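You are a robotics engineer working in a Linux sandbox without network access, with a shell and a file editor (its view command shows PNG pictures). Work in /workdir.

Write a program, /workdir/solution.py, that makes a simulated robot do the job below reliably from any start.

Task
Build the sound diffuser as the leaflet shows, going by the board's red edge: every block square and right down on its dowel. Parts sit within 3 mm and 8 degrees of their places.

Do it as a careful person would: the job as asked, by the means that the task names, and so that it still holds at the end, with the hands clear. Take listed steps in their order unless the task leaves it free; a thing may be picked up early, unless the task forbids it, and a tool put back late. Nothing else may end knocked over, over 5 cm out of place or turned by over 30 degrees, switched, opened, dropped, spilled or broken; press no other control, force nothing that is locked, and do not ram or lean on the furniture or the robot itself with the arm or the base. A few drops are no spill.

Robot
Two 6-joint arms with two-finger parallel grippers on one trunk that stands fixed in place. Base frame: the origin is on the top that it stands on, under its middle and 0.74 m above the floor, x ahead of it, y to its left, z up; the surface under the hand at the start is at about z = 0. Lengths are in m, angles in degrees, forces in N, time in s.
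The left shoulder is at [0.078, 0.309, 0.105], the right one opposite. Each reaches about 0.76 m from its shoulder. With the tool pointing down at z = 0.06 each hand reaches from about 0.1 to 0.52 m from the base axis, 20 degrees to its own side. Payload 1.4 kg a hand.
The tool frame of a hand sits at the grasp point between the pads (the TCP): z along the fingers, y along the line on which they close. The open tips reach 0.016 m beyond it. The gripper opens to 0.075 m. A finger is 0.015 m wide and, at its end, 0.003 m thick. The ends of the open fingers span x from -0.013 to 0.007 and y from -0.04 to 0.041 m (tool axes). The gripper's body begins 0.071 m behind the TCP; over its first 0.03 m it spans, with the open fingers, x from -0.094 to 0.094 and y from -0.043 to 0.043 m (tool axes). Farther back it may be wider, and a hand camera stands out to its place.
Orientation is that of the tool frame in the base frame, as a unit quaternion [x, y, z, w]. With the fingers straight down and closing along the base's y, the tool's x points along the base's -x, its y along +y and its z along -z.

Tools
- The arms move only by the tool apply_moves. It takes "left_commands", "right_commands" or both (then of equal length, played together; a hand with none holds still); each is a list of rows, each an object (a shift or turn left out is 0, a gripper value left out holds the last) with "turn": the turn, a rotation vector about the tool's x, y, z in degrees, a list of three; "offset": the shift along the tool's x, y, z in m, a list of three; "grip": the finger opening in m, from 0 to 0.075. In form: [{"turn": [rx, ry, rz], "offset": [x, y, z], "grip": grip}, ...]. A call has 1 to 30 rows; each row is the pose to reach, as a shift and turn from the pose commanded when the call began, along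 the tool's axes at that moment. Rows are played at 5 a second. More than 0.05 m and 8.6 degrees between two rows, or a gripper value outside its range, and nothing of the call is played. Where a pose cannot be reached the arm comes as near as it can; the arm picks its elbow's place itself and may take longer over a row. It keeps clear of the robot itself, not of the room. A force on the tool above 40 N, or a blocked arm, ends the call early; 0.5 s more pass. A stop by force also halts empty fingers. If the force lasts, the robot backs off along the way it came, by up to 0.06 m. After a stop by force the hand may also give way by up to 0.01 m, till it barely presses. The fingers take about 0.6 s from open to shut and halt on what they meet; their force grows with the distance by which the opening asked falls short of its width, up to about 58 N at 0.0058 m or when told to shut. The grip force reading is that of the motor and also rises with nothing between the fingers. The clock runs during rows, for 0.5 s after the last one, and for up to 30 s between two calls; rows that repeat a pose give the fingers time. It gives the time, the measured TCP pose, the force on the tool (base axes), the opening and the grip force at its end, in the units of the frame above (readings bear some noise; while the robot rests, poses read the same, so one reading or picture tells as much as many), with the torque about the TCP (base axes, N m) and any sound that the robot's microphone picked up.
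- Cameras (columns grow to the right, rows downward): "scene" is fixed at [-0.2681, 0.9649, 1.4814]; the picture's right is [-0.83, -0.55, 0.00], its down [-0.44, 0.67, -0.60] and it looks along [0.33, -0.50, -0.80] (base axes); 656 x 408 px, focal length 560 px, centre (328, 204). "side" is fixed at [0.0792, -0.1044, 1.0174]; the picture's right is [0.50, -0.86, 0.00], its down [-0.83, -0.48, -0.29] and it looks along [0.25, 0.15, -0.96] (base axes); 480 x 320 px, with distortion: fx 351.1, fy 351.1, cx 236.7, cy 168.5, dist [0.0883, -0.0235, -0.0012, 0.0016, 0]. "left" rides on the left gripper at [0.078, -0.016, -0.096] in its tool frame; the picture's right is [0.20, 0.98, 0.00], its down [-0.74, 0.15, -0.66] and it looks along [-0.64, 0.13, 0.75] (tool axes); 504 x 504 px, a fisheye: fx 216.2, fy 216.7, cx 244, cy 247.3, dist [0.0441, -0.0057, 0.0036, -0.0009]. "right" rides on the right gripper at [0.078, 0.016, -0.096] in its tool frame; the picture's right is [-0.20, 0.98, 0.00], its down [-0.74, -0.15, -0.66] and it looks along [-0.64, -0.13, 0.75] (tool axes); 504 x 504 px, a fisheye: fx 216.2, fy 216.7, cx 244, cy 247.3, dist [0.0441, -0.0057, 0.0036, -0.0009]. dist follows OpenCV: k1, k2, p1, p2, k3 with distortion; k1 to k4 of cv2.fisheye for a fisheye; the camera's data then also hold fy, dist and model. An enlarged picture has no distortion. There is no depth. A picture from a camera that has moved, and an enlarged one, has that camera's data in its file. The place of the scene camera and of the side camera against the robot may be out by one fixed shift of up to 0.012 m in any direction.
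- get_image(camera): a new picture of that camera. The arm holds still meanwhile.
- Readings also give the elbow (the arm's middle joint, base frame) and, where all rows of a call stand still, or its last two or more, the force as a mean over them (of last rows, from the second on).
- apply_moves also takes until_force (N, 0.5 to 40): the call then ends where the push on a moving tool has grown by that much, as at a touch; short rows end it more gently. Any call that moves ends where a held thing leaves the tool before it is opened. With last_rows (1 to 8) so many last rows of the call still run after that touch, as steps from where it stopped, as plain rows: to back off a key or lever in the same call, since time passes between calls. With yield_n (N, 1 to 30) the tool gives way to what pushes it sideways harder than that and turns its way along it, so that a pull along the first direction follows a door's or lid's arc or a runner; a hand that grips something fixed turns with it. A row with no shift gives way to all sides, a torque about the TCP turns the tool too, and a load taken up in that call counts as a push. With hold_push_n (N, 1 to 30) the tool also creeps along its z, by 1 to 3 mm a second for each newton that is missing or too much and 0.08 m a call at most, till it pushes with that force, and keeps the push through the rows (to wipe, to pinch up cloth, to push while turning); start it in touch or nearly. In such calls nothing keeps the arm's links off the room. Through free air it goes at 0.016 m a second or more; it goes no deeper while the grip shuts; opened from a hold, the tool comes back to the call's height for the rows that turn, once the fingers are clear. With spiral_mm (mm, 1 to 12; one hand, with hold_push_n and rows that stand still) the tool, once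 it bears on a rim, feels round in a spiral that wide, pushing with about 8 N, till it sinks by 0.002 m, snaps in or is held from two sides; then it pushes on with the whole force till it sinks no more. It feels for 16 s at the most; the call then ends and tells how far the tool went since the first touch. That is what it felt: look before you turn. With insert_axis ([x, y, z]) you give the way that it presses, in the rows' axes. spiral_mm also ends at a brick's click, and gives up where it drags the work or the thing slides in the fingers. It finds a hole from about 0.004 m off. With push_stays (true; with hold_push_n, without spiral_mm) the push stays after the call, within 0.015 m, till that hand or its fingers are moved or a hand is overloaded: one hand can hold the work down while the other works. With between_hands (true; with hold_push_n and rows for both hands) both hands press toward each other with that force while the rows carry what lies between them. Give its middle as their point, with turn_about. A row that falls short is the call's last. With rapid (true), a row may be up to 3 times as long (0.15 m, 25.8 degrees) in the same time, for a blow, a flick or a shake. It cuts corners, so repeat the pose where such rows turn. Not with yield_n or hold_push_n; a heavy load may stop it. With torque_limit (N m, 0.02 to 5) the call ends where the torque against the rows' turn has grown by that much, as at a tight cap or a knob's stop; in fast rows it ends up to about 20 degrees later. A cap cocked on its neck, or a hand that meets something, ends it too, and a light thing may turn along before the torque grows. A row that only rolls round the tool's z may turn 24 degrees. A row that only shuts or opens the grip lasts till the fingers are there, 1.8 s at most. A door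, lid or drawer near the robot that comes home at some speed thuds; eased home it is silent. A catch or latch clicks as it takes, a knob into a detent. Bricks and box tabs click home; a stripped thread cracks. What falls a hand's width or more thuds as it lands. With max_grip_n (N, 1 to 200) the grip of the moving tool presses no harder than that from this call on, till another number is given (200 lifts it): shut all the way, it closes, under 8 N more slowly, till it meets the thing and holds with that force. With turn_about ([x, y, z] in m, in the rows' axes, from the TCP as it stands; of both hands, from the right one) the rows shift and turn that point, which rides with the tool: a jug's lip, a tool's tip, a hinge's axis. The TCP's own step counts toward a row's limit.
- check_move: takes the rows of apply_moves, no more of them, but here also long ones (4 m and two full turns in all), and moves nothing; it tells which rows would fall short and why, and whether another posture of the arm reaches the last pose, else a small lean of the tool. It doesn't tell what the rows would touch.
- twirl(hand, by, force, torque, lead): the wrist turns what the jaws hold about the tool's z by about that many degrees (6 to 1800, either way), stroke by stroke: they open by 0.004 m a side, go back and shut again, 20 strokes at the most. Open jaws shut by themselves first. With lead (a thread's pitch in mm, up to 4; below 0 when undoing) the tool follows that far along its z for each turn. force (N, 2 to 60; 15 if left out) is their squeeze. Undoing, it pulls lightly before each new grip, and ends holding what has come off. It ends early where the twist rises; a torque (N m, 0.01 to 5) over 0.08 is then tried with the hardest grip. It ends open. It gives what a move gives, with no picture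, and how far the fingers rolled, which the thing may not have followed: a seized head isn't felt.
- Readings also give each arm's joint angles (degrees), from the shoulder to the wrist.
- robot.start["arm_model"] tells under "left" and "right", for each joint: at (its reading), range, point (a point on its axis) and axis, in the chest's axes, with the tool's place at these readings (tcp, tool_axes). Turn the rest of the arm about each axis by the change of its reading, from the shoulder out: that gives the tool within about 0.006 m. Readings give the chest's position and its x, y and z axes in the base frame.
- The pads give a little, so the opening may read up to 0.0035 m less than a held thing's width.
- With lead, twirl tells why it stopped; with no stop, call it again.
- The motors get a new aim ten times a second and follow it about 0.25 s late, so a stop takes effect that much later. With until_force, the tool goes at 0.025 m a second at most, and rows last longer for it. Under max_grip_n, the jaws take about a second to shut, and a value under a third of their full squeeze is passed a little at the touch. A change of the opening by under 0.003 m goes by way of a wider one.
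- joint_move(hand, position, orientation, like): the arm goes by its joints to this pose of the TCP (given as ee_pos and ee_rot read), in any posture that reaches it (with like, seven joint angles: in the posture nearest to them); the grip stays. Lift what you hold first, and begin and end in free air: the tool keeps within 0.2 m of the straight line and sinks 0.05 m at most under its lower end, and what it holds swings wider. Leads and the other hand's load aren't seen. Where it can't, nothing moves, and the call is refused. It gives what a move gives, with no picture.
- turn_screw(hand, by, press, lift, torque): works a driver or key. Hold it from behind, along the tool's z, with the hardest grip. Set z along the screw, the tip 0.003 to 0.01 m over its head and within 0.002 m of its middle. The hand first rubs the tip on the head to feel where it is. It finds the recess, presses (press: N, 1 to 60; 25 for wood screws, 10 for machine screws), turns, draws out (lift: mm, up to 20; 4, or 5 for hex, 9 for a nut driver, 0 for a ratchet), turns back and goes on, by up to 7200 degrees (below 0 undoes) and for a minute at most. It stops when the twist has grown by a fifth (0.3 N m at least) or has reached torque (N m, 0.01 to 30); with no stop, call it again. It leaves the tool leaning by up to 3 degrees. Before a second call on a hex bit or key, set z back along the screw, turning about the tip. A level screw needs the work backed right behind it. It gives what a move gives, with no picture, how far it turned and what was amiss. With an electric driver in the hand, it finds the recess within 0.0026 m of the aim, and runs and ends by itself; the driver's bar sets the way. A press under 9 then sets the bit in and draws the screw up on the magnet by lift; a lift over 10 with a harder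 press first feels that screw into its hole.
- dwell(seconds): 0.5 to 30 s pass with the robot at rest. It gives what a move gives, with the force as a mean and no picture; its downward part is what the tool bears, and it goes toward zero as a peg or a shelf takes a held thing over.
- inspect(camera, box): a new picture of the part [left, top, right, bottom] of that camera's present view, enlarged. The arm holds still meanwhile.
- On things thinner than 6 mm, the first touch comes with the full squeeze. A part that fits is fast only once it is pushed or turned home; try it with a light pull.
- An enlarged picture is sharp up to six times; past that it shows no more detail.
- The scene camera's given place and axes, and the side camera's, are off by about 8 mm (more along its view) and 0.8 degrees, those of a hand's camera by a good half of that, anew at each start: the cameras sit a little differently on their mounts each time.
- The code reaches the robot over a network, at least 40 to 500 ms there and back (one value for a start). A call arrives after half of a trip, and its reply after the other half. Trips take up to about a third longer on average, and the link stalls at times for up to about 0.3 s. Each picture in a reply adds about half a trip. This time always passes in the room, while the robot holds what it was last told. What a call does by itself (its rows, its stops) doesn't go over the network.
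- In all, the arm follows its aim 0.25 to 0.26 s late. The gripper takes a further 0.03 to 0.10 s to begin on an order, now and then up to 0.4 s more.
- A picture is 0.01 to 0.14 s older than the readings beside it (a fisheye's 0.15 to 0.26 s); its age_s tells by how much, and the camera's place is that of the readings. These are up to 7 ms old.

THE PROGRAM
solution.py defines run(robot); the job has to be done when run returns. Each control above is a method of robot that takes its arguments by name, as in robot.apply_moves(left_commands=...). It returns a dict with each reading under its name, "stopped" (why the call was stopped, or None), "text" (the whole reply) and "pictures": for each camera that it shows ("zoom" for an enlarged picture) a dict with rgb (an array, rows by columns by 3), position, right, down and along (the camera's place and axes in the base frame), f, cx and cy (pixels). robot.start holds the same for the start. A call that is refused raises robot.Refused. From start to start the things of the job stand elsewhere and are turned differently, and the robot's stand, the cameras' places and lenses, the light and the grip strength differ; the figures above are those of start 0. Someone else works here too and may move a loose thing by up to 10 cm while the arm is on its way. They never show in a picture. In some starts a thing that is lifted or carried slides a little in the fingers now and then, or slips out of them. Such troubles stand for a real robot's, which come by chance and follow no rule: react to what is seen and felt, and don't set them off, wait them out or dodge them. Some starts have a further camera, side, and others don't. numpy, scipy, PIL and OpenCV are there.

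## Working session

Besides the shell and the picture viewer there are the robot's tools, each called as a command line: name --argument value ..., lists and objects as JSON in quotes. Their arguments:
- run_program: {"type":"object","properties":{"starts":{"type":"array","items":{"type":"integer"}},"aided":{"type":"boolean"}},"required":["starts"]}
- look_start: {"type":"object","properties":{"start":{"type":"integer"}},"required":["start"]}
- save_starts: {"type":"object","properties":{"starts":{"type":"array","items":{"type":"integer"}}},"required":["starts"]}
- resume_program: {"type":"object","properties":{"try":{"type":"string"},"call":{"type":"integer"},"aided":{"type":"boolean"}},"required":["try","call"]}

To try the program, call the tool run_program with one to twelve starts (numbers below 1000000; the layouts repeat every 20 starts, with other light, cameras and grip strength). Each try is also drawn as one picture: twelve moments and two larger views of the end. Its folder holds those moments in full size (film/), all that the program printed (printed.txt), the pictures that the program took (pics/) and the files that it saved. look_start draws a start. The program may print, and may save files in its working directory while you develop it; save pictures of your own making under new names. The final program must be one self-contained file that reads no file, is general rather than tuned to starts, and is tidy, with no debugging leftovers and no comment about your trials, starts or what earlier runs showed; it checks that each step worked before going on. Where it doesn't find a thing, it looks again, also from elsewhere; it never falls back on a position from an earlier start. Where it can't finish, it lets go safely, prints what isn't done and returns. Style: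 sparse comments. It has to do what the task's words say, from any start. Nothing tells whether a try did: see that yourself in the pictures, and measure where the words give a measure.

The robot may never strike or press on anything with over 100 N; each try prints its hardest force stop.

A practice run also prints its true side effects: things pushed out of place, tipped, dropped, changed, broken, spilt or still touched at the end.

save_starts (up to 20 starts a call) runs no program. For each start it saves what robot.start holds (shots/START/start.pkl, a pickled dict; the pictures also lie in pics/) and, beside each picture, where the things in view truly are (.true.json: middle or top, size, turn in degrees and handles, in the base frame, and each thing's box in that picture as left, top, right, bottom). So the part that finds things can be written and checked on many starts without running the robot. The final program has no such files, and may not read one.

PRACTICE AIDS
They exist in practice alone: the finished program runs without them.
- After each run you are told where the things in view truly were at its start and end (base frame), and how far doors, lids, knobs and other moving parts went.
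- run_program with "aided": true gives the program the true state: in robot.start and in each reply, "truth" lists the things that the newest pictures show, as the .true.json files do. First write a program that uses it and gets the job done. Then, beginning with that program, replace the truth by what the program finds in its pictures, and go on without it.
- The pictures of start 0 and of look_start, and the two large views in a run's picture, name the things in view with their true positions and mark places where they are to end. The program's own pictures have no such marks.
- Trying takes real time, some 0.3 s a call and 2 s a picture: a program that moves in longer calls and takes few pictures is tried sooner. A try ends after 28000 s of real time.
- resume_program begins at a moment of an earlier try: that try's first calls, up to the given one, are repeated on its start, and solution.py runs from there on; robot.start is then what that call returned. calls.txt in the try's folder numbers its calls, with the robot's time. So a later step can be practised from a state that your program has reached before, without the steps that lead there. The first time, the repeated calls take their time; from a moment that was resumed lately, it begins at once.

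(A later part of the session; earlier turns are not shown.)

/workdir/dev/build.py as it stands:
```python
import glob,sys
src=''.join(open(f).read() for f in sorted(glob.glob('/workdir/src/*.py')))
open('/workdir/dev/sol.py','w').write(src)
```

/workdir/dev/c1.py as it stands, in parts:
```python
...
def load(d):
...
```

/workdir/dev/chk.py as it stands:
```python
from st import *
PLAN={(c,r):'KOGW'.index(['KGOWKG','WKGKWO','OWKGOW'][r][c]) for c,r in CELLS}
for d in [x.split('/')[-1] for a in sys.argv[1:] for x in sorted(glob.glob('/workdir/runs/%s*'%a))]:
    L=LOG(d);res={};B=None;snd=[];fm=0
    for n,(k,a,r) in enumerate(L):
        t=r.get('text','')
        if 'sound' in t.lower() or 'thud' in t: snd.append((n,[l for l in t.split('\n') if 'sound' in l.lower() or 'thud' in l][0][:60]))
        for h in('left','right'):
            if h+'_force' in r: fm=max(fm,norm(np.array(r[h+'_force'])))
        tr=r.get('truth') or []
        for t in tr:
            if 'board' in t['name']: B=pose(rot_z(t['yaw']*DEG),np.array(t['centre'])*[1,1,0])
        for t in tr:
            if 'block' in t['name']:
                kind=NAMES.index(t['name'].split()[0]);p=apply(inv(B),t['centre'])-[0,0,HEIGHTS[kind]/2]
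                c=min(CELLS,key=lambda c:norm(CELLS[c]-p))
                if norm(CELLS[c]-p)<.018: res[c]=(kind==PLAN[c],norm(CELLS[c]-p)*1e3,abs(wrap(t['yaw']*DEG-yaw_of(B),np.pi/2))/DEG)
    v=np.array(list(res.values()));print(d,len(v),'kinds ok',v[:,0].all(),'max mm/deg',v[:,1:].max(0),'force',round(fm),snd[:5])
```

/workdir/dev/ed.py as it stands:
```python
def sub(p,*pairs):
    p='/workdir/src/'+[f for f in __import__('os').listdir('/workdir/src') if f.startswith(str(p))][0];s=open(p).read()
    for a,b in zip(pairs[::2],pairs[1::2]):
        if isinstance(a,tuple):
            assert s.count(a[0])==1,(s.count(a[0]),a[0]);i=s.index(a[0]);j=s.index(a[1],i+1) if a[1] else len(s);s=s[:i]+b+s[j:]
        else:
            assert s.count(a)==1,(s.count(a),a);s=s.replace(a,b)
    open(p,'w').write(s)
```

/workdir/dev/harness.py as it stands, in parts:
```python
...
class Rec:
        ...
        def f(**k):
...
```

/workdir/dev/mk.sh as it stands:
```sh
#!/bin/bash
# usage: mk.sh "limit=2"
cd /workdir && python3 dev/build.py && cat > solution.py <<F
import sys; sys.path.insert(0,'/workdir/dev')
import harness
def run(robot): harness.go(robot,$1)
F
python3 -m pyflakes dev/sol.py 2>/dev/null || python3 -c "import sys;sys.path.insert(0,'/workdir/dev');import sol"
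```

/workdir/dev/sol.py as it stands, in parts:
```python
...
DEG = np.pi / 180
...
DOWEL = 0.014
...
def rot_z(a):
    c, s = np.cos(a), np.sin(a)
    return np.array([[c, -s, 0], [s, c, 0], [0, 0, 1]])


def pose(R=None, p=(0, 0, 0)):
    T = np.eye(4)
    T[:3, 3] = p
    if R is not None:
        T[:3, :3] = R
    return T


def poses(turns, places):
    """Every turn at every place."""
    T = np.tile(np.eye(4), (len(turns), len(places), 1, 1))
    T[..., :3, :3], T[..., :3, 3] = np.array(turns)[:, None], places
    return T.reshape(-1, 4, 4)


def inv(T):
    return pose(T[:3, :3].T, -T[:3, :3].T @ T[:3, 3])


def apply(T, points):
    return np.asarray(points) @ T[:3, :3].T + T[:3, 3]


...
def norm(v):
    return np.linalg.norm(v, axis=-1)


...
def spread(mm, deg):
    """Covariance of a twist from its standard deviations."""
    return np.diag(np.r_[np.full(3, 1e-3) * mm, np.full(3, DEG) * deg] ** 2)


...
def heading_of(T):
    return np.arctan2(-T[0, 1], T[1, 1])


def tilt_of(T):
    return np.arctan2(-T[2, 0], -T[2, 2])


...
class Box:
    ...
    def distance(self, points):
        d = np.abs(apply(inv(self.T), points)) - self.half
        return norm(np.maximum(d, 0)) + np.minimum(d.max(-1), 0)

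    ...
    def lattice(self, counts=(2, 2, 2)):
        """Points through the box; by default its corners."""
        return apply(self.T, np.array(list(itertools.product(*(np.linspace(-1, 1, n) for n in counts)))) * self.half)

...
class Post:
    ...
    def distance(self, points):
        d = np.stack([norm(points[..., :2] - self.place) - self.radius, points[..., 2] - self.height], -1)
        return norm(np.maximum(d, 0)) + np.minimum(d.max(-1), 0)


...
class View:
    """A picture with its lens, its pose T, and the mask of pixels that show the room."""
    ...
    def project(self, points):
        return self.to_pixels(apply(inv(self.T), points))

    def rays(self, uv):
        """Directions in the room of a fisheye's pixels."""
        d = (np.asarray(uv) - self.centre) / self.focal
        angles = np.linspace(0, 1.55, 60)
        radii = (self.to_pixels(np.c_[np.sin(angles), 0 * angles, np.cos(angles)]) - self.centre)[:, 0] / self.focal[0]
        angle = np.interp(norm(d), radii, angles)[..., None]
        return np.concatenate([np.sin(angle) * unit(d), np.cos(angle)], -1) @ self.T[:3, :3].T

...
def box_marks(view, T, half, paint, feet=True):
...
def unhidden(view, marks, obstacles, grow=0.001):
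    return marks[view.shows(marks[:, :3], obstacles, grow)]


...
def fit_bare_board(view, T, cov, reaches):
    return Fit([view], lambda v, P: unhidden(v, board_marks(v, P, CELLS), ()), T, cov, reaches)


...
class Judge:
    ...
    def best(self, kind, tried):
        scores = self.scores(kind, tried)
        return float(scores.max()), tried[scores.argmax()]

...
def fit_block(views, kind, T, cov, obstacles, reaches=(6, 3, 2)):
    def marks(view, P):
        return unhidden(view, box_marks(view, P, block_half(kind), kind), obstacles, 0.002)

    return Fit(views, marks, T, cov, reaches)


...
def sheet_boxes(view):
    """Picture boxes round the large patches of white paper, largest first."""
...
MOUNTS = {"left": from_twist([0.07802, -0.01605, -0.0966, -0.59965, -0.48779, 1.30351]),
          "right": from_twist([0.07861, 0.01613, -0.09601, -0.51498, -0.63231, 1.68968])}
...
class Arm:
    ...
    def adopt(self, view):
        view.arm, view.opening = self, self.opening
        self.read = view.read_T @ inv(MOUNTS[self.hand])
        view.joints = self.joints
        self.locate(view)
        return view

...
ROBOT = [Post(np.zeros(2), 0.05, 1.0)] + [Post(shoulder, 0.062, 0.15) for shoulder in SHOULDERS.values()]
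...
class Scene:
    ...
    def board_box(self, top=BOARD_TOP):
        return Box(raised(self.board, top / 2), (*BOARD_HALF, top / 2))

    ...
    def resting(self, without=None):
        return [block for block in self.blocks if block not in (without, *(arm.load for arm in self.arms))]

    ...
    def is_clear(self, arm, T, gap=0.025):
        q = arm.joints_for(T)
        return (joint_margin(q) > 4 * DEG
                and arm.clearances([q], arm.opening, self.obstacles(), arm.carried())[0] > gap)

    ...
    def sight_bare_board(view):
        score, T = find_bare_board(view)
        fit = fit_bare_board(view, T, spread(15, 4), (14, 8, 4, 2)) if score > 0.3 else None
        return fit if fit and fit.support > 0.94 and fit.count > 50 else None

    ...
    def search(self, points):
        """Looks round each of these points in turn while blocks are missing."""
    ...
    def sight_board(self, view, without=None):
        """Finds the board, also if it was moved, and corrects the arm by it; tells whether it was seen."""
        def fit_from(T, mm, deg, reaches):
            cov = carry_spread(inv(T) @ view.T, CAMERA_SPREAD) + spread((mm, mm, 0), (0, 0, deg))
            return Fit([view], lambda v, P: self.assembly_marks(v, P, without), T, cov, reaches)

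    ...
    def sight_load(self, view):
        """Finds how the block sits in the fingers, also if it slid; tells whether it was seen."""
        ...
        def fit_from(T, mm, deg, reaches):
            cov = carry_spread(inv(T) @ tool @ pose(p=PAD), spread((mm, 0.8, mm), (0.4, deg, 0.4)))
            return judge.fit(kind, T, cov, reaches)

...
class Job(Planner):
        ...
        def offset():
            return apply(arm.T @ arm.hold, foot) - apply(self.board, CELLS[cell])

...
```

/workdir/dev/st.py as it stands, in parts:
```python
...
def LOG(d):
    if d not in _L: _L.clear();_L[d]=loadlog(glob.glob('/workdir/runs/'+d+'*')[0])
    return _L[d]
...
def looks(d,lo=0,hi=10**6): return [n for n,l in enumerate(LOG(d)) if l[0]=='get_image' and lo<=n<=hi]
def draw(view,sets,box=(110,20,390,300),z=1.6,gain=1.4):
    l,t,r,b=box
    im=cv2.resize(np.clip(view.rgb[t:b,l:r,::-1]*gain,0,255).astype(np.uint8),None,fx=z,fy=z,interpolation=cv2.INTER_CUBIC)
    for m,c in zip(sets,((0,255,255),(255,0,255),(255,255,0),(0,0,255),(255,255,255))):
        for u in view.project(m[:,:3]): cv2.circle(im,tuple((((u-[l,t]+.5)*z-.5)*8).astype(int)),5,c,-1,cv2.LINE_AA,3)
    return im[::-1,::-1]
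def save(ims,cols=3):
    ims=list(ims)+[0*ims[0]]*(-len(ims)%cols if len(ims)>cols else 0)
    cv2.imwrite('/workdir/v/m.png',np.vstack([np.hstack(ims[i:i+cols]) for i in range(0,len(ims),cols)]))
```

```bash
cd /workdir/dev; python3 - <<'E'
from ed import sub
sub(1,"if k < 0.96 else -k","if k < 1 else -k")
sub(2,"self.T = self.read_T = pose","self.T = pose",
"""        weight = shown * (np.minimum(norm(run) / 20, 1) * np.where(tried[chosen, 2, :3] @ middle < -0.01, 0.5, 1))[:, None]
""","""        at_foot = tried[chosen, 2, :3] @ middle < -0.01
        weight = shown * (np.minimum(norm(run) / 20, 1) * np.where(at_foot, 0.5, 1))[:, None]
""","    return None, None\n\n\n\n\n","    return None, None\n\n\n")
sub(3,"""        view.arm, view.opening = self, self.opening
        self.read = view.read_T @ inv(MOUNTS[self.hand])
        view.joints = self.joints
""","""        view.arm, view.opening, view.joints = self, self.opening, self.joints
""")
sub(4,"""            sheets = [(box, view) for view in views if view.arm is arm for box in sheet_boxes(view)]
            spots = [((r - l) * (b - t), v.eye + 0.4 * v.rays(((l + r) / 2, (t + b) / 2))) for (l, t, r, b), v in sheets]
""","""            spots = [((r - l) * (b - t), view.eye + 0.4 * view.rays(((l + r) / 2, (t + b) / 2)))
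                     for view in views if view.arm is arm for l, t, r, b in sheet_boxes(view)]
""",
"""            if (((rays[:, 2] > 0.5) & (rays[:, 1] < -0.12)).mean() > 0.85 and T[0, 3] > 0.14
                    and norm(T[:3, 3] - self.board[:3, 3]) < 0.33 + 0.1 * (tried > 4000) and self.is_clear(arm, T, 0.03)):
""","""            in_view = ((rays[:, 2] > 0.5) & (rays[:, 1] < -0.12)).mean() > 0.85
            near = norm(T[:3, 3] - self.board[:3, 3]) < 0.33 + 0.1 * (tried > 4000)
            if in_view and near and T[0, 3] > 0.14 and self.is_clear(arm, T, 0.03):
""",
("            fits = [self.sight_bare_board(view) if rough","            if len(sightings) < 4"),
"""            fits = {view: self.sight_bare_board(view) if rough
                    else fit_bare_board(view, self.board, spread(5, 1.5), (6, 3, 2)) for view in near}
            sightings = [(view, inv(view.T) @ fit.T, fit.cov)
                         for view, fit in fits.items() if fit and fit.support > 0.85]
""",
("                if (judge.views and all(post.distance","                    found.append"),
"""                foot = np.r_[place, 0.01]
                if (judge.views and all(post.distance(foot) > 0.03 for post in ROBOT)
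                        and all(box.distance(foot) > 0.005 for box in [self.board_box()] + self.resting())):
""",
"""            fit = max([fit] + [fit_from(T, 5, 3, (10, 5, 3, 2)) for T in moved], key=lambda f: f.support * (f.count > 50))
""","""            fits = [fit] + [fit_from(T, 5, 3, (10, 5, 3, 2)) for T in moved]
            fit = max(fits, key=lambda f: f.support * (f.count > 50))
""",
"""        score, T = judge.best(block.kind, poses(turns, Box(pose(p=block.middle), (0.01, 0.01, 0.002)).lattice((11, 11, 3))))
""","""        places = Box(pose(p=block.middle), (0.01, 0.01, 0.002)).lattice((11, 11, 3))
        score, T = judge.best(block.kind, poses(turns, places))
""")
sub(5,"return offset()[2] < DOWEL + 0.009\n","return offset()[2] < DOWEL + 0.009 and norm(offset()[:2]) < 0.006\n",
"""        fit = fit_block([view], block.kind, block.T, spread((0.7, 0.7, 3), (0.3, 0.3, 5)), self.resting(block), (8, 4, 2))
""","""        cov = spread((0.7, 0.7, 3), (0.3, 0.3, 5))
        fit = fit_block([view], block.kind, block.T, cov, self.resting(block), (8, 4, 2))
""",
("            others = self.resting(block)\n            counts","            if max(counts) >= 25"),
"""            counts = [len(unhidden(view, box_marks(view, block.T, block.half, block.kind), self.resting(block), 0.002))
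                      for view in views]
""")
E
cd ..; dev/mk.sh limit=99
```

```text
(no output)
```

run_program --starts '[60,65,106,107,108,109]' --aided true

```text
start 60: the program ran to its end; ended at 585 s after 367 calls; force stops 0; side effects: none; picture: runs/022_start60/film.png
truly, at the start (base frame, m): diffuser board middle [0.317, 0.164, 0.018], turned -93.0 degrees; short diffuser block middle [0.299, 0.539, 0.019], turned 174.0 degrees; short diffuser block middle [0.292, -0.077, 0.019], turned -92.0 degrees; short diffuser block middle [0.284, 0.445, 0.019], turned -94.0 degrees; short diffuser block middle [0.294, -0.153, 0.019], turned -93.0 degrees; short diffuser block middle [0.288, 0.372, 0.019], turned -87.0 degrees; medium diffuser block middle [0.292, -0.226, 0.032], turned -91.0 degrees; medium diffuser block middle [0.357, 0.517, 0.032], turned -90.0 degrees; medium diffuser block middle [0.358, -0.084, 0.032], turned -166.0 degrees; medium diffuser block middle [0.36, 0.444, 0.032], turned -92.0 degrees; long diffuser block middle [0.368, -0.154, 0.044], turned -95.0 degrees; long diffuser block middle [0.357, 0.371, 0.044], turned -90.0 degrees; long diffuser block middle [0.378, -0.248, 0.044], turned 80.0 degrees; long diffuser block middle [0.431, 0.517, 0.044], turned -93.0 degrees; tall diffuser block middle [0.44, -0.081, 0.057], turned -88.0 degrees; tall diffuser block middle [0.431, 0.446, 0.057], turned -88.0 degrees
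truly, at the end (base frame, m): diffuser board middle [0.317, 0.164, 0.018], turned -93.0 degrees; short diffuser block middle [0.322, 0.144, 0.036], turned 177.0 degrees; short diffuser block middle [0.287, 0.268, 0.036], turned -92.0 degrees; short diffuser block middle [0.365, 0.182, 0.036], turned -93.0 degrees; short diffuser block middle [0.279, 0.105, 0.036], turned -2.0 degrees; short diffuser block middle [0.326, 0.225, 0.036], turned -93.0 degrees; medium diffuser block middle [0.318, 0.062, 0.049], turned -3.0 degrees; medium diffuser block middle [0.361, 0.1, 0.049], turned -94.0 degrees; medium diffuser block middle [0.369, 0.265, 0.049], turned -93.0 degrees; medium diffuser block middle [0.283, 0.186, 0.049], turned -92.0 degrees; long diffuser block middle [0.363, 0.142, 0.061], turned -3.0 degrees; long diffuser block middle [0.324, 0.185, 0.061], turned -92.0 degrees; long diffuser block middle [0.277, 0.064, 0.061], turned 87.0 degrees; long diffuser block middle [0.285, 0.228, 0.061], turned -93.0 degrees; tall diffuser block middle [0.32, 0.103, 0.074], turned -3.0 degrees; tall diffuser block middle [0.367, 0.224, 0.074], turned -93.0 degrees

placed 18
calls 367 sim 584.5 real 961 cpu 58 MB 495

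start 65: the program ran to its end; ended at 634 s after 386 calls; force stops 0; side effects: none; picture: runs/022_start65/film.png
truly, at the start (base frame, m): diffuser board middle [0.333, 0.176, 0.018], turned -74.0 degrees; short diffuser block middle [0.285, 0.567, 0.019], turned -90.0 degrees; short diffuser block middle [0.288, -0.053, 0.019], turned -1.0 degrees; short diffuser block middle [0.282, 0.495, 0.019], turned -93.0 degrees; short diffuser block middle [0.288, -0.14, 0.019], turned -89.0 degrees; short diffuser block middle [0.286, 0.422, 0.019], turned -87.0 degrees; medium diffuser block middle [0.291, -0.212, 0.032], turned -87.0 degrees; medium diffuser block middle [0.355, 0.568, 0.032], turned -89.0 degrees; medium diffuser block middle [0.358, -0.06, 0.032], turned -90.0 degrees; medium diffuser block middle [0.359, 0.495, 0.032], turned -92.0 degrees; long diffuser block middle [0.362, -0.135, 0.044], turned -91.0 degrees; long diffuser block middle [0.356, 0.422, 0.044], turned -90.0 degrees; long diffuser block middle [0.363, -0.206, 0.044], turned -88.0 degrees; long diffuser block middle [0.429, 0.567, 0.044], turned -93.0 degrees; tall diffuser block middle [0.429, -0.057, 0.057], turned -84.0 degrees; tall diffuser block middle [0.429, 0.497, 0.057], turned -87.0 degrees
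truly, at the end (base frame, m): diffuser board middle [0.333, 0.176, 0.018], turned -74.0 degrees; short diffuser block middle [0.344, 0.158, 0.036], turned -164.0 degrees; short diffuser block middle [0.271, 0.265, 0.036], turned 106.0 degrees; short diffuser block middle [0.373, 0.209, 0.036], turned -74.0 degrees; short diffuser block middle [0.316, 0.107, 0.036], turned -74.0 degrees; short diffuser block middle [0.322, 0.237, 0.036], turned -74.0 degrees; medium diffuser block middle [0.367, 0.079, 0.049], turned -74.0 degrees; medium diffuser block middle [0.395, 0.13, 0.049], turned -73.0 degrees; medium diffuser block middle [0.35, 0.287, 0.049], turned -75.0 degrees; medium diffuser block middle [0.293, 0.187, 0.049], turned -74.0 degrees; long diffuser block middle [0.333, 0.198, 0.061], turned 15.0 degrees; long diffuser block middle [0.282, 0.226, 0.061], turned -74.0 degrees; long diffuser block middle [0.327, 0.068, 0.061], turned -74.0 degrees; long diffuser block middle [0.383, 0.169, 0.061], turned -74.0 degrees; tall diffuser block middle [0.355, 0.119, 0.074], turned 16.0 degrees; tall diffuser block middle [0.304, 0.147, 0.074], turned -164.0 degrees

placed 18
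calls 386 sim 634.4 real 998 cpu 65 MB 517

start 106: the program ran to its end; ended at 611 s after 364 calls; force stops 0; side effects: none; picture: runs/022_start106/film.png
truly, at the start (base frame, m): diffuser board middle [0.308, 0.157, 0.018], turned -100.0 degrees; short diffuser block middle [0.287, 0.517, 0.019], turned -90.0 degrees; short diffuser block middle [0.284, -0.071, 0.019], turned -91.0 degrees; short diffuser block middle [0.284, 0.445, 0.019], turned -94.0 degrees; short diffuser block middle [0.287, -0.147, 0.019], turned -92.0 degrees; short diffuser block middle [0.288, 0.372, 0.019], turned -87.0 degrees; medium diffuser block middle [0.284, -0.232, 0.032], turned -123.0 degrees; medium diffuser block middle [0.357, 0.517, 0.032], turned -90.0 degrees; medium diffuser block middle [0.361, -0.071, 0.032], turned -93.0 degrees; medium diffuser block middle [0.36, 0.444, 0.032], turned -92.0 degrees; long diffuser block middle [0.36, -0.147, 0.044], turned -94.0 degrees; long diffuser block middle [0.357, 0.371, 0.044], turned -90.0 degrees; long diffuser block middle [0.358, -0.218, 0.044], turned -91.0 degrees; long diffuser block middle [0.431, 0.517, 0.044], turned -93.0 degrees; tall diffuser block middle [0.432, -0.073, 0.057], turned -88.0 degrees; tall diffuser block middle [0.431, 0.446, 0.057], turned -88.0 degrees
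truly, at the end (base frame, m): diffuser board middle [0.308, 0.157, 0.018], turned -100.0 degrees; short diffuser block middle [0.311, 0.136, 0.036], turned 170.0 degrees; short diffuser block middle [0.291, 0.265, 0.036], turned -10.0 degrees; short diffuser block middle [0.358, 0.169, 0.036], turned -99.0 degrees; short diffuser block middle [0.263, 0.103, 0.036], turned -9.0 degrees; short diffuser block middle [0.324, 0.217, 0.036], turned -100.0 degrees; medium diffuser block middle [0.297, 0.056, 0.049], turned -100.0 degrees; medium diffuser block middle [0.372, 0.25, 0.049], turned -99.0 degrees; medium diffuser block middle [0.278, 0.183, 0.049], turned -99.0 degrees; long diffuser block middle [0.257, 0.062, 0.061], turned -10.0 degrees; long diffuser block middle [0.318, 0.177, 0.061], turned -100.0 degrees; long diffuser block middle [0.351, 0.129, 0.061], turned -10.0 degrees; long diffuser block middle [0.285, 0.224, 0.061], turned -100.0 degrees; tall diffuser block middle [0.332, 0.257, 0.074], turned -9.0 degrees; tall diffuser block middle [0.304, 0.096, 0.074], turned -100.0 degrees; tall diffuser block middle [0.271, 0.143, 0.074], turned -10.0 degrees

placed 18
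calls 364 sim 611.2 real 965 cpu 59 MB 510

start 107: the program ran to its end; ended at 678 s after 381 calls; force stops 0; side effects: none; picture: runs/022_start107/film.png
truly, at the start (base frame, m): diffuser board middle [0.283, 0.202, 0.018], turned -96.0 degrees; short diffuser block middle [0.237, 0.567, 0.019], turned -90.0 degrees; short diffuser block middle [0.245, -0.046, 0.019], turned -91.0 degrees; short diffuser block middle [0.234, 0.495, 0.019], turned -94.0 degrees; short diffuser block middle [0.247, -0.122, 0.019], turned -93.0 degrees; short diffuser block middle [0.238, 0.422, 0.019], turned -87.0 degrees; medium diffuser block middle [0.259, -0.201, 0.032], turned 110.0 degrees; medium diffuser block middle [0.305, 0.585, 0.032], turned 176.0 degrees; medium diffuser block middle [0.321, -0.047, 0.032], turned -94.0 degrees; medium diffuser block middle [0.31, 0.494, 0.032], turned -92.0 degrees; long diffuser block middle [0.321, -0.122, 0.044], turned -94.0 degrees; long diffuser block middle [0.327, 0.413, 0.044], turned -172.0 degrees; long diffuser block middle [0.323, -0.208, 0.044], turned -130.0 degrees; long diffuser block middle [0.381, 0.567, 0.044], turned -93.0 degrees; tall diffuser block middle [0.393, -0.049, 0.057], turned -88.0 degrees; tall diffuser block middle [0.381, 0.496, 0.057], turned -88.0 degrees
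truly, at the end (base frame, m): diffuser board middle [0.283, 0.202, 0.018], turned -96.0 degrees; short diffuser block middle [0.259, 0.308, 0.036], turned 174.0 degrees; short diffuser block middle [0.295, 0.263, 0.036], turned -6.0 degrees; short diffuser block middle [0.286, 0.181, 0.036], turned 173.0 degrees; short diffuser block middle [0.241, 0.145, 0.036], turned -6.0 degrees; short diffuser block middle [0.331, 0.218, 0.036], turned -96.0 degrees; medium diffuser block middle [0.277, 0.1, 0.049], turned 174.0 degrees; medium diffuser block middle [0.322, 0.136, 0.049], turned 84.0 degrees; medium diffuser block middle [0.34, 0.299, 0.049], turned -96.0 degrees; medium diffuser block middle [0.25, 0.226, 0.049], turned -96.0 degrees; long diffuser block middle [0.291, 0.222, 0.061], turned -96.0 degrees; long diffuser block middle [0.237, 0.104, 0.061], turned 173.0 degrees; long diffuser block middle [0.327, 0.177, 0.061], turned -96.0 degrees; long diffuser block middle [0.255, 0.267, 0.061], turned -96.0 degrees; tall diffuser block middle [0.336, 0.258, 0.074], turned -6.0 degrees; tall diffuser block middle [0.282, 0.141, 0.074], turned -97.0 degrees

placed 18
calls 381 sim 678.2 real 1103 cpu 59 MB 488

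start 108: the program ran to its end; ended at 596 s after 375 calls; force stops 0; side effects: none; picture: runs/022_start108/film.png
truly, at the start (base frame, m): diffuser board middle [0.27, 0.303, 0.018], turned -88.0 degrees; short diffuser block middle [0.237, 0.667, 0.019], turned -90.0 degrees; short diffuser block middle [0.235, 0.082, 0.019], turned -96.0 degrees; short diffuser block middle [0.234, 0.595, 0.019], turned -94.0 degrees; short diffuser block middle [0.232, 0.006, 0.019], turned -97.0 degrees; short diffuser block middle [0.238, 0.522, 0.019], turned -87.0 degrees; medium diffuser block middle [0.225, -0.066, 0.032], turned -95.0 degrees; medium diffuser block middle [0.321, 0.677, 0.032], turned -88.0 degrees; medium diffuser block middle [0.311, 0.076, 0.032], turned -98.0 degrees; medium diffuser block middle [0.31, 0.594, 0.032], turned -92.0 degrees; long diffuser block middle [0.305, 0.0, 0.044], turned -98.0 degrees; long diffuser block middle [0.307, 0.521, 0.044], turned -90.0 degrees; long diffuser block middle [0.297, -0.07, 0.044], turned -96.0 degrees; long diffuser block middle [0.381, 0.667, 0.044], turned -93.0 degrees; tall diffuser block middle [0.382, 0.068, 0.057], turned -92.0 degrees; tall diffuser block middle [0.381, 0.596, 0.057], turned -88.0 degrees
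truly, at the end (base frame, m): diffuser board middle [0.27, 0.303, 0.018], turned -88.0 degrees; short diffuser block middle [0.231, 0.404, 0.036], turned -178.0 degrees; short diffuser block middle [0.277, 0.283, 0.036], turned 3.0 degrees; short diffuser block middle [0.237, 0.24, 0.036], turned -177.0 degrees; short diffuser block middle [0.316, 0.325, 0.036], turned -87.0 degrees; short diffuser block middle [0.273, 0.365, 0.036], turned -88.0 degrees; medium diffuser block middle [0.319, 0.243, 0.049], turned 3.0 degrees; medium diffuser block middle [0.234, 0.322, 0.049], turned 2.0 degrees; medium diffuser block middle [0.313, 0.408, 0.049], turned -87.0 degrees; medium diffuser block middle [0.28, 0.201, 0.049], turned -87.0 degrees; long diffuser block middle [0.317, 0.285, 0.061], turned -87.0 degrees; long diffuser block middle [0.232, 0.364, 0.061], turned -87.0 degrees; long diffuser block middle [0.239, 0.199, 0.061], turned -88.0 degrees; long diffuser block middle [0.275, 0.324, 0.061], turned -178.0 degrees; tall diffuser block middle [0.272, 0.406, 0.074], turned -88.0 degrees; tall diffuser block middle [0.278, 0.242, 0.074], turned -87.0 degrees
  TROUBLE Trouble('there is no clear way') call 258
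placed 18
calls 375 sim 596.0 real 999 cpu 77 MB 521

start 109: the program ran to its end; ended at 719 s after 381 calls; force stops 0; side effects: none; picture: runs/022_start109/film.png
truly, at the start (base frame, m): diffuser board middle [0.27, 0.056, 0.018], turned -76.0 degrees; short diffuser block middle [0.237, 0.467, 0.019], turned -90.0 degrees; short diffuser block middle [0.23, -0.166, 0.019], turned -91.0 degrees; short diffuser block middle [0.234, 0.395, 0.019], turned -94.0 degrees; short diffuser block middle [0.232, -0.242, 0.019], turned -92.0 degrees; short diffuser block middle [0.238, 0.322, 0.019], turned -87.0 degrees; medium diffuser block middle [0.23, -0.314, 0.032], turned -90.0 degrees; medium diffuser block middle [0.307, 0.467, 0.032], turned -90.0 degrees; medium diffuser block middle [0.306, -0.167, 0.032], turned -94.0 degrees; medium diffuser block middle [0.31, 0.394, 0.032], turned -92.0 degrees; long diffuser block middle [0.306, -0.242, 0.044], turned -94.0 degrees; long diffuser block middle [0.307, 0.321, 0.044], turned -90.0 degrees; long diffuser block middle [0.303, -0.313, 0.044], turned -92.0 degrees; long diffuser block middle [0.381, 0.467, 0.044], turned -93.0 degrees; tall diffuser block middle [0.377, -0.169, 0.057], turned -88.0 degrees; tall diffuser block middle [0.381, 0.396, 0.057], turned -88.0 degrees
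truly, at the end (base frame, m): diffuser board middle [0.27, 0.056, 0.018], turned -76.0 degrees; short diffuser block middle [0.261, 0.117, 0.036], turned -166.0 degrees; short diffuser block middle [0.251, -0.012, 0.036], turned -76.0 degrees; short diffuser block middle [0.281, 0.038, 0.036], turned -166.0 degrees; short diffuser block middle [0.211, 0.147, 0.036], turned 14.0 degrees; short diffuser block middle [0.31, 0.088, 0.036], turned 14.0 degrees; medium diffuser block middle [0.301, -0.041, 0.049], turned 15.0 degrees; medium diffuser block middle [0.291, 0.167, 0.049], turned -76.0 degrees; medium diffuser block middle [0.33, 0.008, 0.049], turned -76.0 degrees; medium diffuser block middle [0.231, 0.067, 0.049], turned -166.0 degrees; long diffuser block middle [0.221, 0.108, 0.061], turned 14.0 degrees; long diffuser block middle [0.32, 0.048, 0.061], turned -166.0 degrees; long diffuser block middle [0.261, -0.052, 0.061], turned -76.0 degrees; long diffuser block middle [0.271, 0.078, 0.061], turned -166.0 degrees; tall diffuser block middle [0.241, 0.028, 0.074], turned -76.0 degrees; tall diffuser block middle [0.251, 0.157, 0.074], turned -166.0 degrees

placed 18
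calls 381 sim 718.4 real 1118 cpu 62 MB 491
```

```bash
cd /workdir/dev; cat > audit.py <<'E'
import sys,glob,re,numpy as np
for f in [x for a in sys.argv[1:] for x in sorted(glob.glob('/workdir/runs/%s*/dbg.txt'%a))]:
    L=open(f).read().split('\n');num=lambda l:[float(x) for x in re.findall(r'-?\d+\.?\d*',l)]
    g=lambda k:np.array([num(l) for l in L if re.match(r'\s+%s +[\[\d]'%k,l)])
    b,ld,bl,p,h,dw=g('board'),g('load'),g('block'),g('placed'),g('home'),g('hover')
    mv=[float(re.search(r'merit (\S+)',l)[1]) for l in L if 'merit' in l]
    print(f.split('/')[-2],'moves',len(mv),'minmerit',min(mv),'hovers',len(dw),'threads',len(h),'| board',b[:,0].min(),np.abs(b[:,2:5]).max(),'again',sum('board again' in l for l in L),'| load',ld[:,0].min(),'again',sum('load again' in l for l in L),'| block',(bl[:,0]+bl[:,1]).min().round(2),np.abs(bl[:,3:]).max(),'| placed',p[:,0].min(),np.linalg.norm(p[:,2:5],axis=1).max().round(1),np.abs(p[:,7]).max(),'| home',np.linalg.norm(h[h[:,2]<3,:2],axis=1).max().round(1),'| stock',[int(num(l)[0]) for l in L if 'stock' in l])
E
python3 audit.py 016 018 022; python3 chk.py 022; grep -B6 -A6 TROUBLE ../runs/022_start108/dbg.txt | cut -c1-140
```

```text
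016_start33 moves 18 minmerit 0.47 hovers 19 threads 19 | board 0.92 2.3 again 0 | load 0.92 again 1 | block 1.45 3.5 | placed 0.92 1.6 1.4 | home 2.0 | stock [18]
016_start34 moves 20 minmerit 0.6 hovers 18 threads 18 | board 0.91 1.8 again 0 | load 0.94 again 0 | block 1.34 2.9 | placed 0.84 1.0 1.2 | home 2.1 | stock [17, 18]
016_start35 moves 20 minmerit 0.57 hovers 19 threads 19 | board 0.91 2.4 again 0 | load 0.81 again 3 | block 0.41 10.1 | placed 0.87 1.0 0.7 | home 3.7 | stock [18, 18]
016_start36 moves 18 minmerit 0.8 hovers 22 threads 22 | board 0.92 3.6 again 0 | load 0.82 again 3 | block 1.27 4.2 | placed 0.84 1.2 0.9 | home 1.4 | stock [16, 18]
016_start37 moves 18 minmerit 0.75 hovers 18 threads 18 | board 0.9 2.5 again 0 | load 0.89 again 0 | block 1.35 5.6 | placed 0.9 1.4 1.2 | home 4.0 | stock [16, 17, 18]
016_start39 moves 18 minmerit 0.76 hovers 20 threads 20 | board 0.89 2.3 again 0 | load 0.77 again 3 | block 1.2 2.7 | placed 0.88 1.2 0.8 | home 1.9 | stock [18]
016_start40 moves 19 minmerit 0.58 hovers 18 threads 18 | board 0.88 2.5 again 0 | load 0.79 again 2 | block 1.08 2.7 | placed 0.89 1.2 1.2 | home 1.6 | stock [18, 18]
016_start43 moves 19 minmerit 0.54 hovers 18 threads 18 | board 0.91 2.4 again 0 | load 0.41 again 8 | block 1.3 3.9 | placed 0.75 1.2 2.2 | home 1.9 | stock [17, 18]
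016_start58 moves 20 minmerit 0.3 hovers 19 threads 21 | board 0.91 2.4 again 0 | load 0.82 again 3 | block 1.04 8.2 | placed 0.9 2.0 1.0 | home 2.9 | stock [18, 18, 18]
018_start48 moves 19 minmerit 0.38 hovers 22 threads 23 | board 0.94 1.5 again 0 | load 0.65 again 2 | block 1.43 3.8 | placed 0.91 1.1 1.1 | home 4.0 | stock [14, 17, 17, 18]
018_start49 moves 19 minmerit 0.54 hovers 23 threads 31 | board 0.91 3.7 again 0 | load 0.58 again 13 | block 1.26 2.5 | placed 0.9 1.7 1.9 | home 5.9 | stock [18]
018_start55 moves 20 minmerit 0.55 hovers 19 threads 19 | board 0.91 2.5 again 0 | load 0.89 again 0 | block 0.08 9.9 | placed 0.83 1.3 1.5 | home 2.9 | stock [17, 17, 18, 18]
018_start64 moves 20 minmerit 0.52 hovers 18 threads 18 | board 0.9 2.8 again 0 | load 0.5 again 4 | block 0.25 10.1 | placed 0.89 1.8 1.5 | home 2.3 | stock [18, 18]
018_start78 moves 18 minmerit 0.3 hovers 21 threads 23 | board 0.9 2.8 again 0 | load 0.5 again 7 | block 1.26 3.3 | placed 0.89 1.6 0.7 | home 2.1 | stock [18]
022_start106 moves 18 minmerit 0.75 hovers 18 threads 18 | board 0.94 3.5 again 0 | load 0.75 again 1 | block 1.36 3.3 | placed 0.93 1.2 0.7 | home 2.4 | stock [17, 18]
022_start107 moves 18 minmerit 0.63 hovers 21 threads 21 | board 0.88 2.0 again 0 | load 0.53 again 5 | block 1.34 3.4 | placed 0.85 1.8 1.9 | home 4.1 | stock [18]
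022_start108 moves 19 minmerit 0.44 hovers 18 threads 18 | board 0.88 2.6 again 0 | load 0.77 again 5 | block 1.23 6.4 | placed 0.82 1.5 1.0 | home 2.2 | stock [15, 17]
022_start109 moves 19 minmerit 0.56 hovers 19 threads 19 | board 0.94 1.5 again 0 | load 0.87 again 0 | block 1.49 1.8 | placed 0.92 1.7 0.8 | home 1.9 | stock [18]
022_start60 moves 18 minmerit 0.63 hovers 20 threads 20 | board 0.84 3.0 again 0 | load 0.72 again 6 | block 1.19 4.7 | placed 0.83 1.6 1.6 | home 1.3 | stock [18]
022_start65 moves 20 minmerit 0.52 hovers 19 threads 19 | board 0.88 3.6 again 0 | load 0.75 again 2 | block 1.34 3.7 | placed 0.92 1.1 1.6 | home 1.9 | stock [17, 18]
022_start106 15 kinds ok True max mm/deg [1.3 1. ] force 15 []
022_start107 15 kinds ok True max mm/deg [1.6 1. ] force 16 []
022_start108 15 kinds ok True max mm/deg [1.3 1. ] force 18 []
022_start109 15 kinds ok True max mm/deg [1.1 1. ] force 18 []
022_start60 15 kinds ok True max mm/deg [1.3 1. ] force 16 []
022_start65 15 kinds ok True max mm/deg [1.4 1. ] force 17 []
    placed 0.97/79 [ 0.1  0.2  0.1 -0.1 -0.2  0.3]
left long [0.374 0.669 0.044] 86 21 (2, 1) 2 20 merit 0.46 friction 2.6 call 252
    block 0.52 0.98/46 [-1.8 -0.6  3.4]
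    hole 1 -0.02 0.63 0.14
    doubt -1.29
    gripped 0.0371 [-0.6 -0.3 -0.3  0.   0.   0.1]
  TROUBLE Trouble('there is no clear way') call 258
    load 0.89/71 [ 0.4  0.7 -1.3 -0.4 -0.3 -0. ]
    STOP left stopped in row 8 (left hand): the force on the tool changed by as much as was asked; the commanded pose now lies on the row's 
    down [-0.7 -0.9  3.4] [-1.5 -2.9  0. ]
left long [0.269 0.619 0.046] 57 20 (2, 1) 2 20 merit 0.99 friction 3.3 call 268
    block 0.61 0.98/57 [-0.7  1.3 -0.6]
    hole 1 -0.0 0.65 0.15
```

```bash
cd /workdir/dev; head -22 ../runs/022_start108/dbg.txt | cut -c1-150; for r in 022_start107 022_start60; do echo == $r; python3 - $r <<'E'
import sys,re
t=open('/workdir/runs/%s/dbg.txt'%sys.argv[1]).read()
for m in re.split(r'\n(?=left|right)',t):
    if m.count('hover')>1: print('\n'.join(re.sub(r' \((left|right) hand.*','',l)[:120] for l in m.split('\n') if not re.search('rim|between|gripped|board',l)))
E
done
```

```text
  fingers right 0.98 [-2.2  1.  -1.3]
  fingers left 0.97 [-0.2  1.  -8. ]
  plan ['OWKGOW', 'WKGKWO', 'KGOWKG']
  calibration llllllllrrr 1.6
  calibration lllllllllrrrrrr 1.7
  stock 15 [1, 2, 3] 9
  stock 17 [2] 1
  fallen long 0.63 (0.87, 94, array([0.374, 0.669, 0.044]), array([-0.03, -0.02,  1.  ]))
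    hole 1 -0.05 0.7 0.25
    hole 1 0.02 0.71 0.25
    hole 1 0.01 0.71 0.25
    doubt -1.53
    hole 1 0.0 0.45 0.28
    hole 1 0.0 0.59 0.21
    doubt -0.95
    hole 1 -0.01 0.52 0.31
    hole 1 0.0 0.5 0.32
    hole 1 0.02 0.55 0.29
    doubt -1.06
left short [0.221 0.007 0.019] -7 20 (2, 2) 2 20 merit 0.91 friction 2.4 call 53
    block 0.45 0.91/64 [ 2.2 -0.6 -1.5]
    gripped 0.0373 [ 0.1  0.9  0.8  0.1 -0.   0.1]
== 022_start107
left long [ 0.328 -0.126  0.045] -5 38 (2, 1) -7 38 merit 0.76 friction 2.6 call 211
    block 0.59 0.94/86 [ 1.7 -0.9  2.1]
    load 0.79/79 [-0.6  0.2  1.3 -0.3  0.2 -0.1]
    load again 0.80/79 0.04 [-0.1  0.3  1.1 -0.4  1.1 -0. ]
    hover    [ -1.6  -0.3 107.7] [-0.5  0.8 -0.1] [ 0.5 -0.9  0.6]
    load 0.61/39 [ 0.8  0.4  0.1 -0.1  0.1 -0. ]
    load again 1.00/11 0.44 [ 1.3  0.5  1.   0.   3.2 -0. ]
    dowel    [ 0.1  0.3 16.8] [ 0.2  0.3 -0.2] [ 2.4 -0.3  1.6]
    STOP left stopped in row 5
    home     [ 2.1  0.2 12.7] [ 0.2 -0.6  0.1] [-1.2  0.1 -1. ]
    load 0.92/52 [-2.3 -0.3 -1.2  0.1  0.1  0.1]
    hover    [ -1.1  -0.6 107.6] [ 0.2 -0.1  0.2] [-0.6  0.6 -1.8]
    load 0.57/39 [ 0.6  0.3  0.3  0.  -0.  -0. ]
    load again 1.00/11 0.44 [ 1.1  0.3  1.3  0.   0.1 -0. ]
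    dowel    [-0.9 -0.7 17.9] [-0.2  0.3 -0.2] [-0.6  0.4  0.4]
    home     [ 4.1 -0.5  0.2] [-0.  -1.2  0. ] [-1.8  0.7 10.1]
    placed 0.90/55 [-0.2 -0.4  0.1  0.1 -0.2  1.5]
right tall [ 0.399 -0.126  0.058] -3 38 (3, 0) 83 38 merit 0.80 friction 4.3 call 287
    block 0.63 1.00/70 [ 1.5 -1.5 -0.5]
    load 0.92/94 [-0.   0.3  1.1  0.2  0.1 -0.2]
    hover    [  1.5  -2.7 109.2] [ 0.3  0.4 -0.8] [ 0.8 -0.5 -0.2]
    load 1.00/58 [-2.6  0.9  0.1  0.3  0.1 -0.1]
    dowel    [ 0.3 -0.2 17.7] [ 0.1  0.1 -0.1] [-1.  -4.  -1.6]
    home     [ 2.1 12.9 10. ] [-0.4 -3.   0.1] [-0.6  0.4 12.1]
    load 0.53/88 [-1.4 -0.9  1.1 -0.2  0.   0.1]
    load again 1.00/79 0.54 [-2.7 -1.1  1.2 -0.1  8.6 -0.1]
    hover    [ -1.6  -9.9 110.3] [-0.2  8.3 -0. ] [0.3 0.9 0.2]
    load 1.00/40 [-0.6  0.1 -0.1 -0.1  0.  -0. ]
    dowel    [-0.6  0.1 19.2] [ 0.   0.  -0.1] [-0.4 -0.8  0.5]
    home     [-0.8  1.8 -0.9] [ 0.1 -0.3 -0.2] [1.3 0.2 6.6]
    placed 1.00/71 [ 0.3  0.  -0.1  0.1 -0.4 -0.1]
left tall [0.395 0.418 0.058] -5 30 (0, 1) -7 30 merit 0.87 friction 2.8 call 334
    block 0.65 0.89/80 [ 3.2  0.6 -1.2]
    load 0.93/81 [ 0.4 -0.3  0.9  0.1  0.1 -0. ]
    hover    [  0.6  -0.1 134.4] [ 0.1  0.  -0.1] [ 0.2 -0.1 -2.9]
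    load 0.87/65 [ 0.   0.4  0.1  0.1 -0.2  0. ]
    dowel    [-0.3  0.4 18.8] [ 0.  -0.2  0.1] [1.9 1.1 0.7]
    STOP left stopped in row 5
    home     [ 2.8  0.2 10.6] [-0.3 -0.2  0.1] [-1.6  0.2 -3.9]
    load 0.94/82 [ 0.1  0.9  0.5  1.  -0.1 -0.1]
    load again 0.95/81 0.03 [ 0.2  0.3  0.1  1.9 -0.1 -0.1]
    hover    [ -1.6   1.1 134.3] [ 0.5 -0.4  0. ] [-1.4  0.3 -3.3]
    load 0.98/55 [-0.  -0.  -0.   0.5 -0.1  0. ]
    dowel    [ 0.4 -0.3 17.9] [0.1 0.3 0.1] [-1.8 -1.4 -3.6]
    home     [ 2.5 -0.8 -0.4] [-0.6  0.2 -0.1] [-0.2  0.3  8.5]
    placed 0.97/69 [-0.2 -0.1 -0.4 -0.3 -0.1  0.2]
== 022_start60
right long [ 0.361 -0.161  0.046] -5 38 (3, 2) 87 38 merit 0.79 friction 3.6 call 209
    block 0.64 0.90/81 [ 1.6 -1.6 -0.9]
    load 0.83/70 [-0.7 -0.3  0.8 -0.1 -0.   0.1]
    load again 0.92/60 0.13 [-0.7 -0.2  1.4  0.   3.6  0.1]
    hover    [ 1.4 -5.  81.2] [ 0.2  4.  -0.2] [7.2 8.4 4.3]
    load 1.00/21 [ 0.2 -0.2  0.1 -0.  -0.   0. ]
    dowel    [ 0.6 -0.2 18.1] [-0.3  0.2  0.3] [4.9 7.1 1.1]
    STOP right stopped in row 7
    home     [-0.8  1.3  9.3] [ 0.7 -0.9 -0.5] [-5.6 -6.8 -2.4]
    load 0.94/59 [-0.   0.1 -0.3  0.1  0.   0.1]
    hover    [ 0.8 -0.8 84. ] [ 0.1 -0.   0.1] [-0.3 -1.   0.3]
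    load 1.00/20 [-0.1  0.   0.   0.   0.  -0. ]
    dowel    [-0.7  0.2 18. ] [-0.1  0.3  0.1] [4.2 4.6 1.6]
    home     [0.5 0.9 0.1] [-0.1 -0.1  0.1] [2.6 2.6 6.2]
    placed 0.89/46 [-0.1  0.  -0.1 -0.1 -0.2 -1.6]
right tall [ 0.434 -0.088  0.058] 1 38 (4, 1) 87 38 merit 0.63 friction 3.5 call 303
    block 0.52 0.86/85 [ 2.4 -1.8 -0.7]
    load 0.85/82 [ 0.1 -0.5  0.   0.1 -0.   0.1]
    load again 0.97/62 0.16 [-0.1 -0.4  2.   0.3  2.5  0.1]
    hover    [  0.3  -4.8 135.2] [ 0.4  2.8 -0.2] [-1.8 -2.8 -3.7]
    load 0.88/43 [-1.2  0.3 -1.8  0.1  0.  -0.1]
    dowel    [-0.5 -0.4 17.2] [0.1 0.1 0.2] [-0.2 -0.5 -2.6]
    STOP right stopped in row 7
    home     [-2.1  2.  11.2] [ 0.3 -0.7  0.3] [-0.6 -0.7 -3. ]
    load 0.94/84 [-0.8  0.   1.  -0.  -0.1  0.1]
    hover    [  0.5  -1.2 133.6] [-0.3  0.1  0.1] [-3.1 -3.1 -3.9]
    load 0.96/53 [ 0.6 -0.3  0.1 -0.1 -0.2  0. ]
    dowel    [-0.1 -0.6 17. ] [ 0.1  0.2 -0.3] [1.9 2.7 0.5]
    home     [-0.4  0.5 -0.5] [ 0.1 -0.1 -0.1] [1.2 0.3 5.7]
    placed 0.88/58 [-0.6 -0.   0.3 -0.1 -0.4  0.1]
```

```bash
cd /workdir/dev; cat > h13.py <<'E'
# collect load sightings with truth into one file
from st import *
out=[]
for f in sorted(glob.glob('/workdir/runs/*/log.pkl')):
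    d=f.split('/')[-2]
    if d[:3] not in sys.argv[1:] or d in('020_start60','017_start44'): continue
    L=LOG(d);k=0
    for n in looks(d):
        r=L[n][2];job=pickle.loads(r['state']);h=L[n][1]['camera'];arm=[x for x in job.arms if x.hand==h][0]
        k=k+1 if arm.load else 0
        if arm.load: out.append((d,n,k,h,r['state'],r['pictures'][h],r['truth']))
pickle.dump(out,open('/tmp/loads.pkl','wb'));print(len(out))
E
python3 h13.py 016 018 022; cat > h14.py <<'E'
from st import *
import io,contextlib
from multiprocessing import Pool
D=pickle.load(open('/tmp/loads.pkl','rb'))
def one(i,show=False):
    d,n,k,h,s,pic,tr=D[i];job=pickle.loads(s);arm=[x for x in job.arms if x.hand==h][0];view=arm.adopt(View(pic,arm.balance))
    if job.board_box(1).distance(arm.T[:3,3])>0: return None
    h0=arm.hold
    with contextlib.redirect_stdout(io.StringIO()) as o: job.sight_board(view);ok=job.sight_load(view)
    T=view.T@inv(arm.mount)@arm.hold
    if show:
        print(d,n,k,o.getvalue());c=view.project(T[:3,3]).astype(int)
        return draw(view,[unhidden(view,box_marks(view,P,arm.load.half,arm.load.kind),job.resting(),.002) for P in(T@inv(arm.hold)@h0,T)],box=(c[0]-55,c[1]-90,c[0]+55,c[1]+115),z=3,gain=1.8)
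    B=[t for t in tr if 'board' in t['name']]
    if not B: return None
    B=pose(rot_z(B[0]['yaw']*DEG),np.array(B[0]['centre'])*[1,1,0]);W=job.board@inv(B)
    t=min((t for t in tr if 'block' in t['name']),key=lambda t:norm(apply(W,t['centre'])-T[:3,3]));e=(apply(W,t['centre'])-T[:3,3])@rot_z(heading_of(arm.T))*1e3
    if norm(e)>25: return None
    return (i,k,arm.load.kind,round(tilt_of(arm.T)/DEG),*e,t['tilt'],np.arccos(min(T[2,2],1))/DEG,ok)
if __name__=='__main__':
  if len(sys.argv)>1: save([one(int(i),True) for i in sys.argv[1:]],4)
  else:
    with Pool(2) as p: R=np.array([r for r in p.map(one,range(len(D)),8) if r])
    np.save('/tmp/R.npy',R);e=R[:,4:7];print(len(R),'mean',e.mean(0),'rms',np.sqrt((e**2).mean(0)).round(2).tolist(),'not ok',(R[:,9]==0).sum())
    for r in R[(norm(e[:,:2])>2.3)|(abs(e[:,2])>3)|(abs(R[:,7]-R[:,8])>2)]: print(D[int(r[0])][:2],r)
E
time python3 h14.py
```

```text
771
625 mean [-0.7  0.1 -0.1] rms [1.17, 0.57, 0.55] not ok 0
('016_start39', 225) [204.    1.    2.   38.   -0.4   0.6  -1.5   0.    5.6   1. ]
('016_start39', 233) [206.    3.    2.   38.   -0.7   0.1  -1.1   0.    2.7   1. ]
('016_start58', 64) [293.    1.    0.   20.   -0.3  -0.2  -0.2   3.    0.4   1. ]
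('016_start58', 356) [322.    2.    3.   37.    1.5  -0.5  -1.1   1.    3.6   1. ]
('018_start49', 88) [376.    1.    0.   20.   -1.1   0.9  -0.4   3.    0.5   1. ]
('018_start49', 108) [379.    2.    0.   20.   -0.7   0.1  -0.6   0.    8.6   1. ]
('018_start49', 138) [382.    2.    0.   20.   -2.2  -0.7   0.    0.    0.2   1. ]
('018_start49', 257) [396.    2.    2.   42.   -7.5  -0.1  -3.9  25.    0.5   1. ]
('018_start49', 260) [397.    3.    2.   38.   -9.1   0.4  -1.   21.    3.3   1. ]
('018_start49', 267) [399.    5.    2.   38.   -9.3   0.5  -2.3  20.    0.5   1. ]
('018_start49', 270) [400.    6.    2.   37.   -7.7   0.1  -1.7  20.    0.7   1. ]
('018_start49', 294) [402.    8.    2.   38.   -2.2  -0.9  -0.4  15.   14.3   1. ]
('018_start49', 325) [403.    9.    2.   38.   -1.2  -0.2  -0.4   4.    6.5   1. ]
('022_start107', 89) [578.    2.    0.   20.   -2.3   0.3   0.5   0.    0.4   1. ]
('022_start107', 223) [594.    2.    2.   38.   -2.9  -0.1  -1.3   0.    3.5   1. ]
('022_start107', 231) [596.    4.    2.   41.   -3.6  -0.2  -0.9   0.    0.7   1. ]
('022_start108', 95) [619.    1.    0.   20.   -2.5   0.6   0.6   0.    0.3   1. ]
('022_start108', 129) [623.    1.    0.   20.   -2.6  -0.1   0.3   0.    0.4   1. ]
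('022_start108', 161) [627.    1.    1.   20.   -3.    0.6   0.8   1.    0.2   1. ]
('022_start108', 164) [628.    2.    1.   20.   -2.4  -0.   -0.7   1.    0.4   1. ]
('022_start108', 230) [636.    2.    2.   20.   -2.2   0.8   0.2   0.    0.3   1. ]
('022_start108', 329) [647.    2.    3.   30.   -2.9   0.4  -0.1   1.    0.6   1. ]
('022_start60', 217) [711.    1.    2.   38.   -0.9  -0.3  -1.1   0.    4.    1. ]
('022_start60', 220) [712.    2.    2.   42.   -2.1   0.6  -1.3   4.    0.5   1. ]
('022_start60', 225) [713.    3.    2.   42.   -1.2  -0.1  -1.    3.    0.1   1. ]
('022_start60', 229) [714.    4.    2.   42.   -1.5   0.2   0.    3.    0.3   1. ]
('022_start60', 311) [723.    1.    3.   38.   -1.    0.7  -1.7   0.    2.8   1. ]
('022_start60', 314) [724.    2.    3.   41.    0.8   0.2   0.6   3.    0.5   1. ]
('022_start65', 227) [752.    2.    2.   38.   -1.    0.2  -1.4   0.    4.5   1. ]
real	0m54.166s
user	1m41.655s
sys	0m4.912s
```

```bash
cd /workdir/dev; python3 h14.py 204 711 752 723 396 397 594 379
```

```text
016_start39 225 1     board 0.95/417 [-1.2  1.3  0.9  0.2  0.   0.1]
    load 0.81/85 [ 0.1  0.1 -0.4  0.1 -0.  -0. ]
    load again 0.92/61 0.04 [ 0.2 -0.2  1.1  5.4  0.2  0. ]

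022_start60 217 1     board 0.91/349 [ 0.2 -1.3  1.5 -0.  -0.1 -0.1]
    load 0.83/70 [-0.7 -0.3  0.8 -0.1 -0.   0.1]
    load again 0.92/60 0.13 [-0.7 -0.2  1.4  0.   3.6  0.1]

022_start65 227 2     board 0.97/539 [ 1.2 -0.8  0.4  0.1  0.1 -0.4]
    load 0.81/47 [ 0.  -0.3 -0.   0.1  0.  -0. ]
    load again 1.00/20 0.17 [0.  0.2 1.3 4.2 0.1 0. ]

022_start60 311 1     board 0.85/289 [-2.1 -0.   1.5 -0.   0.1  0. ]
    load 0.85/82 [ 0.1 -0.5  0.   0.1 -0.   0.1]
    load again 0.97/62 0.16 [-0.1 -0.4  2.   0.3  2.5  0.1]

018_start49 257 2     board 0.91/393 [ 1.6 -1.  -0.3 -0.   0.1 -0.3]
    load 0.68/46 [-0.   0.5  0.3  0.1 -0.   0. ]
    load again 0.76/59 0.00 [ 1.2  0.3 -0.1  0.2  2.7 -0. ]

018_start49 260 3     board 0.96/341 [-0.2 -1.   0.3 -0.1  0.   0.1]
    load 0.66/73 [ 0.1  0.2 -0.   0.2  0.   0. ]
    load again 0.72/72 0.05 [ 0.1  0.1 -0.9  0.3 -3.3  0. ]

022_start107 223 2     board 0.97/543 [ 0.2  0.2  0.7  0.1 -0.  -0. ]
    load 0.61/39 [ 0.8  0.4  0.1 -0.1  0.1 -0. ]
    load again 1.00/11 0.44 [ 1.3  0.5  1.   0.   3.2 -0. ]

018_start49 108 2     board 0.95/255 [ 0.5 -0.8 -0.4  0.2  0.1 -0.2]
    load 0.76/56 [-0.   0.  -0.3 -0.   0.1  0. ]
    load again 0.87/53 0.07 [-0.8 -0.   0.9  0.  -8.6  0. ]
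```

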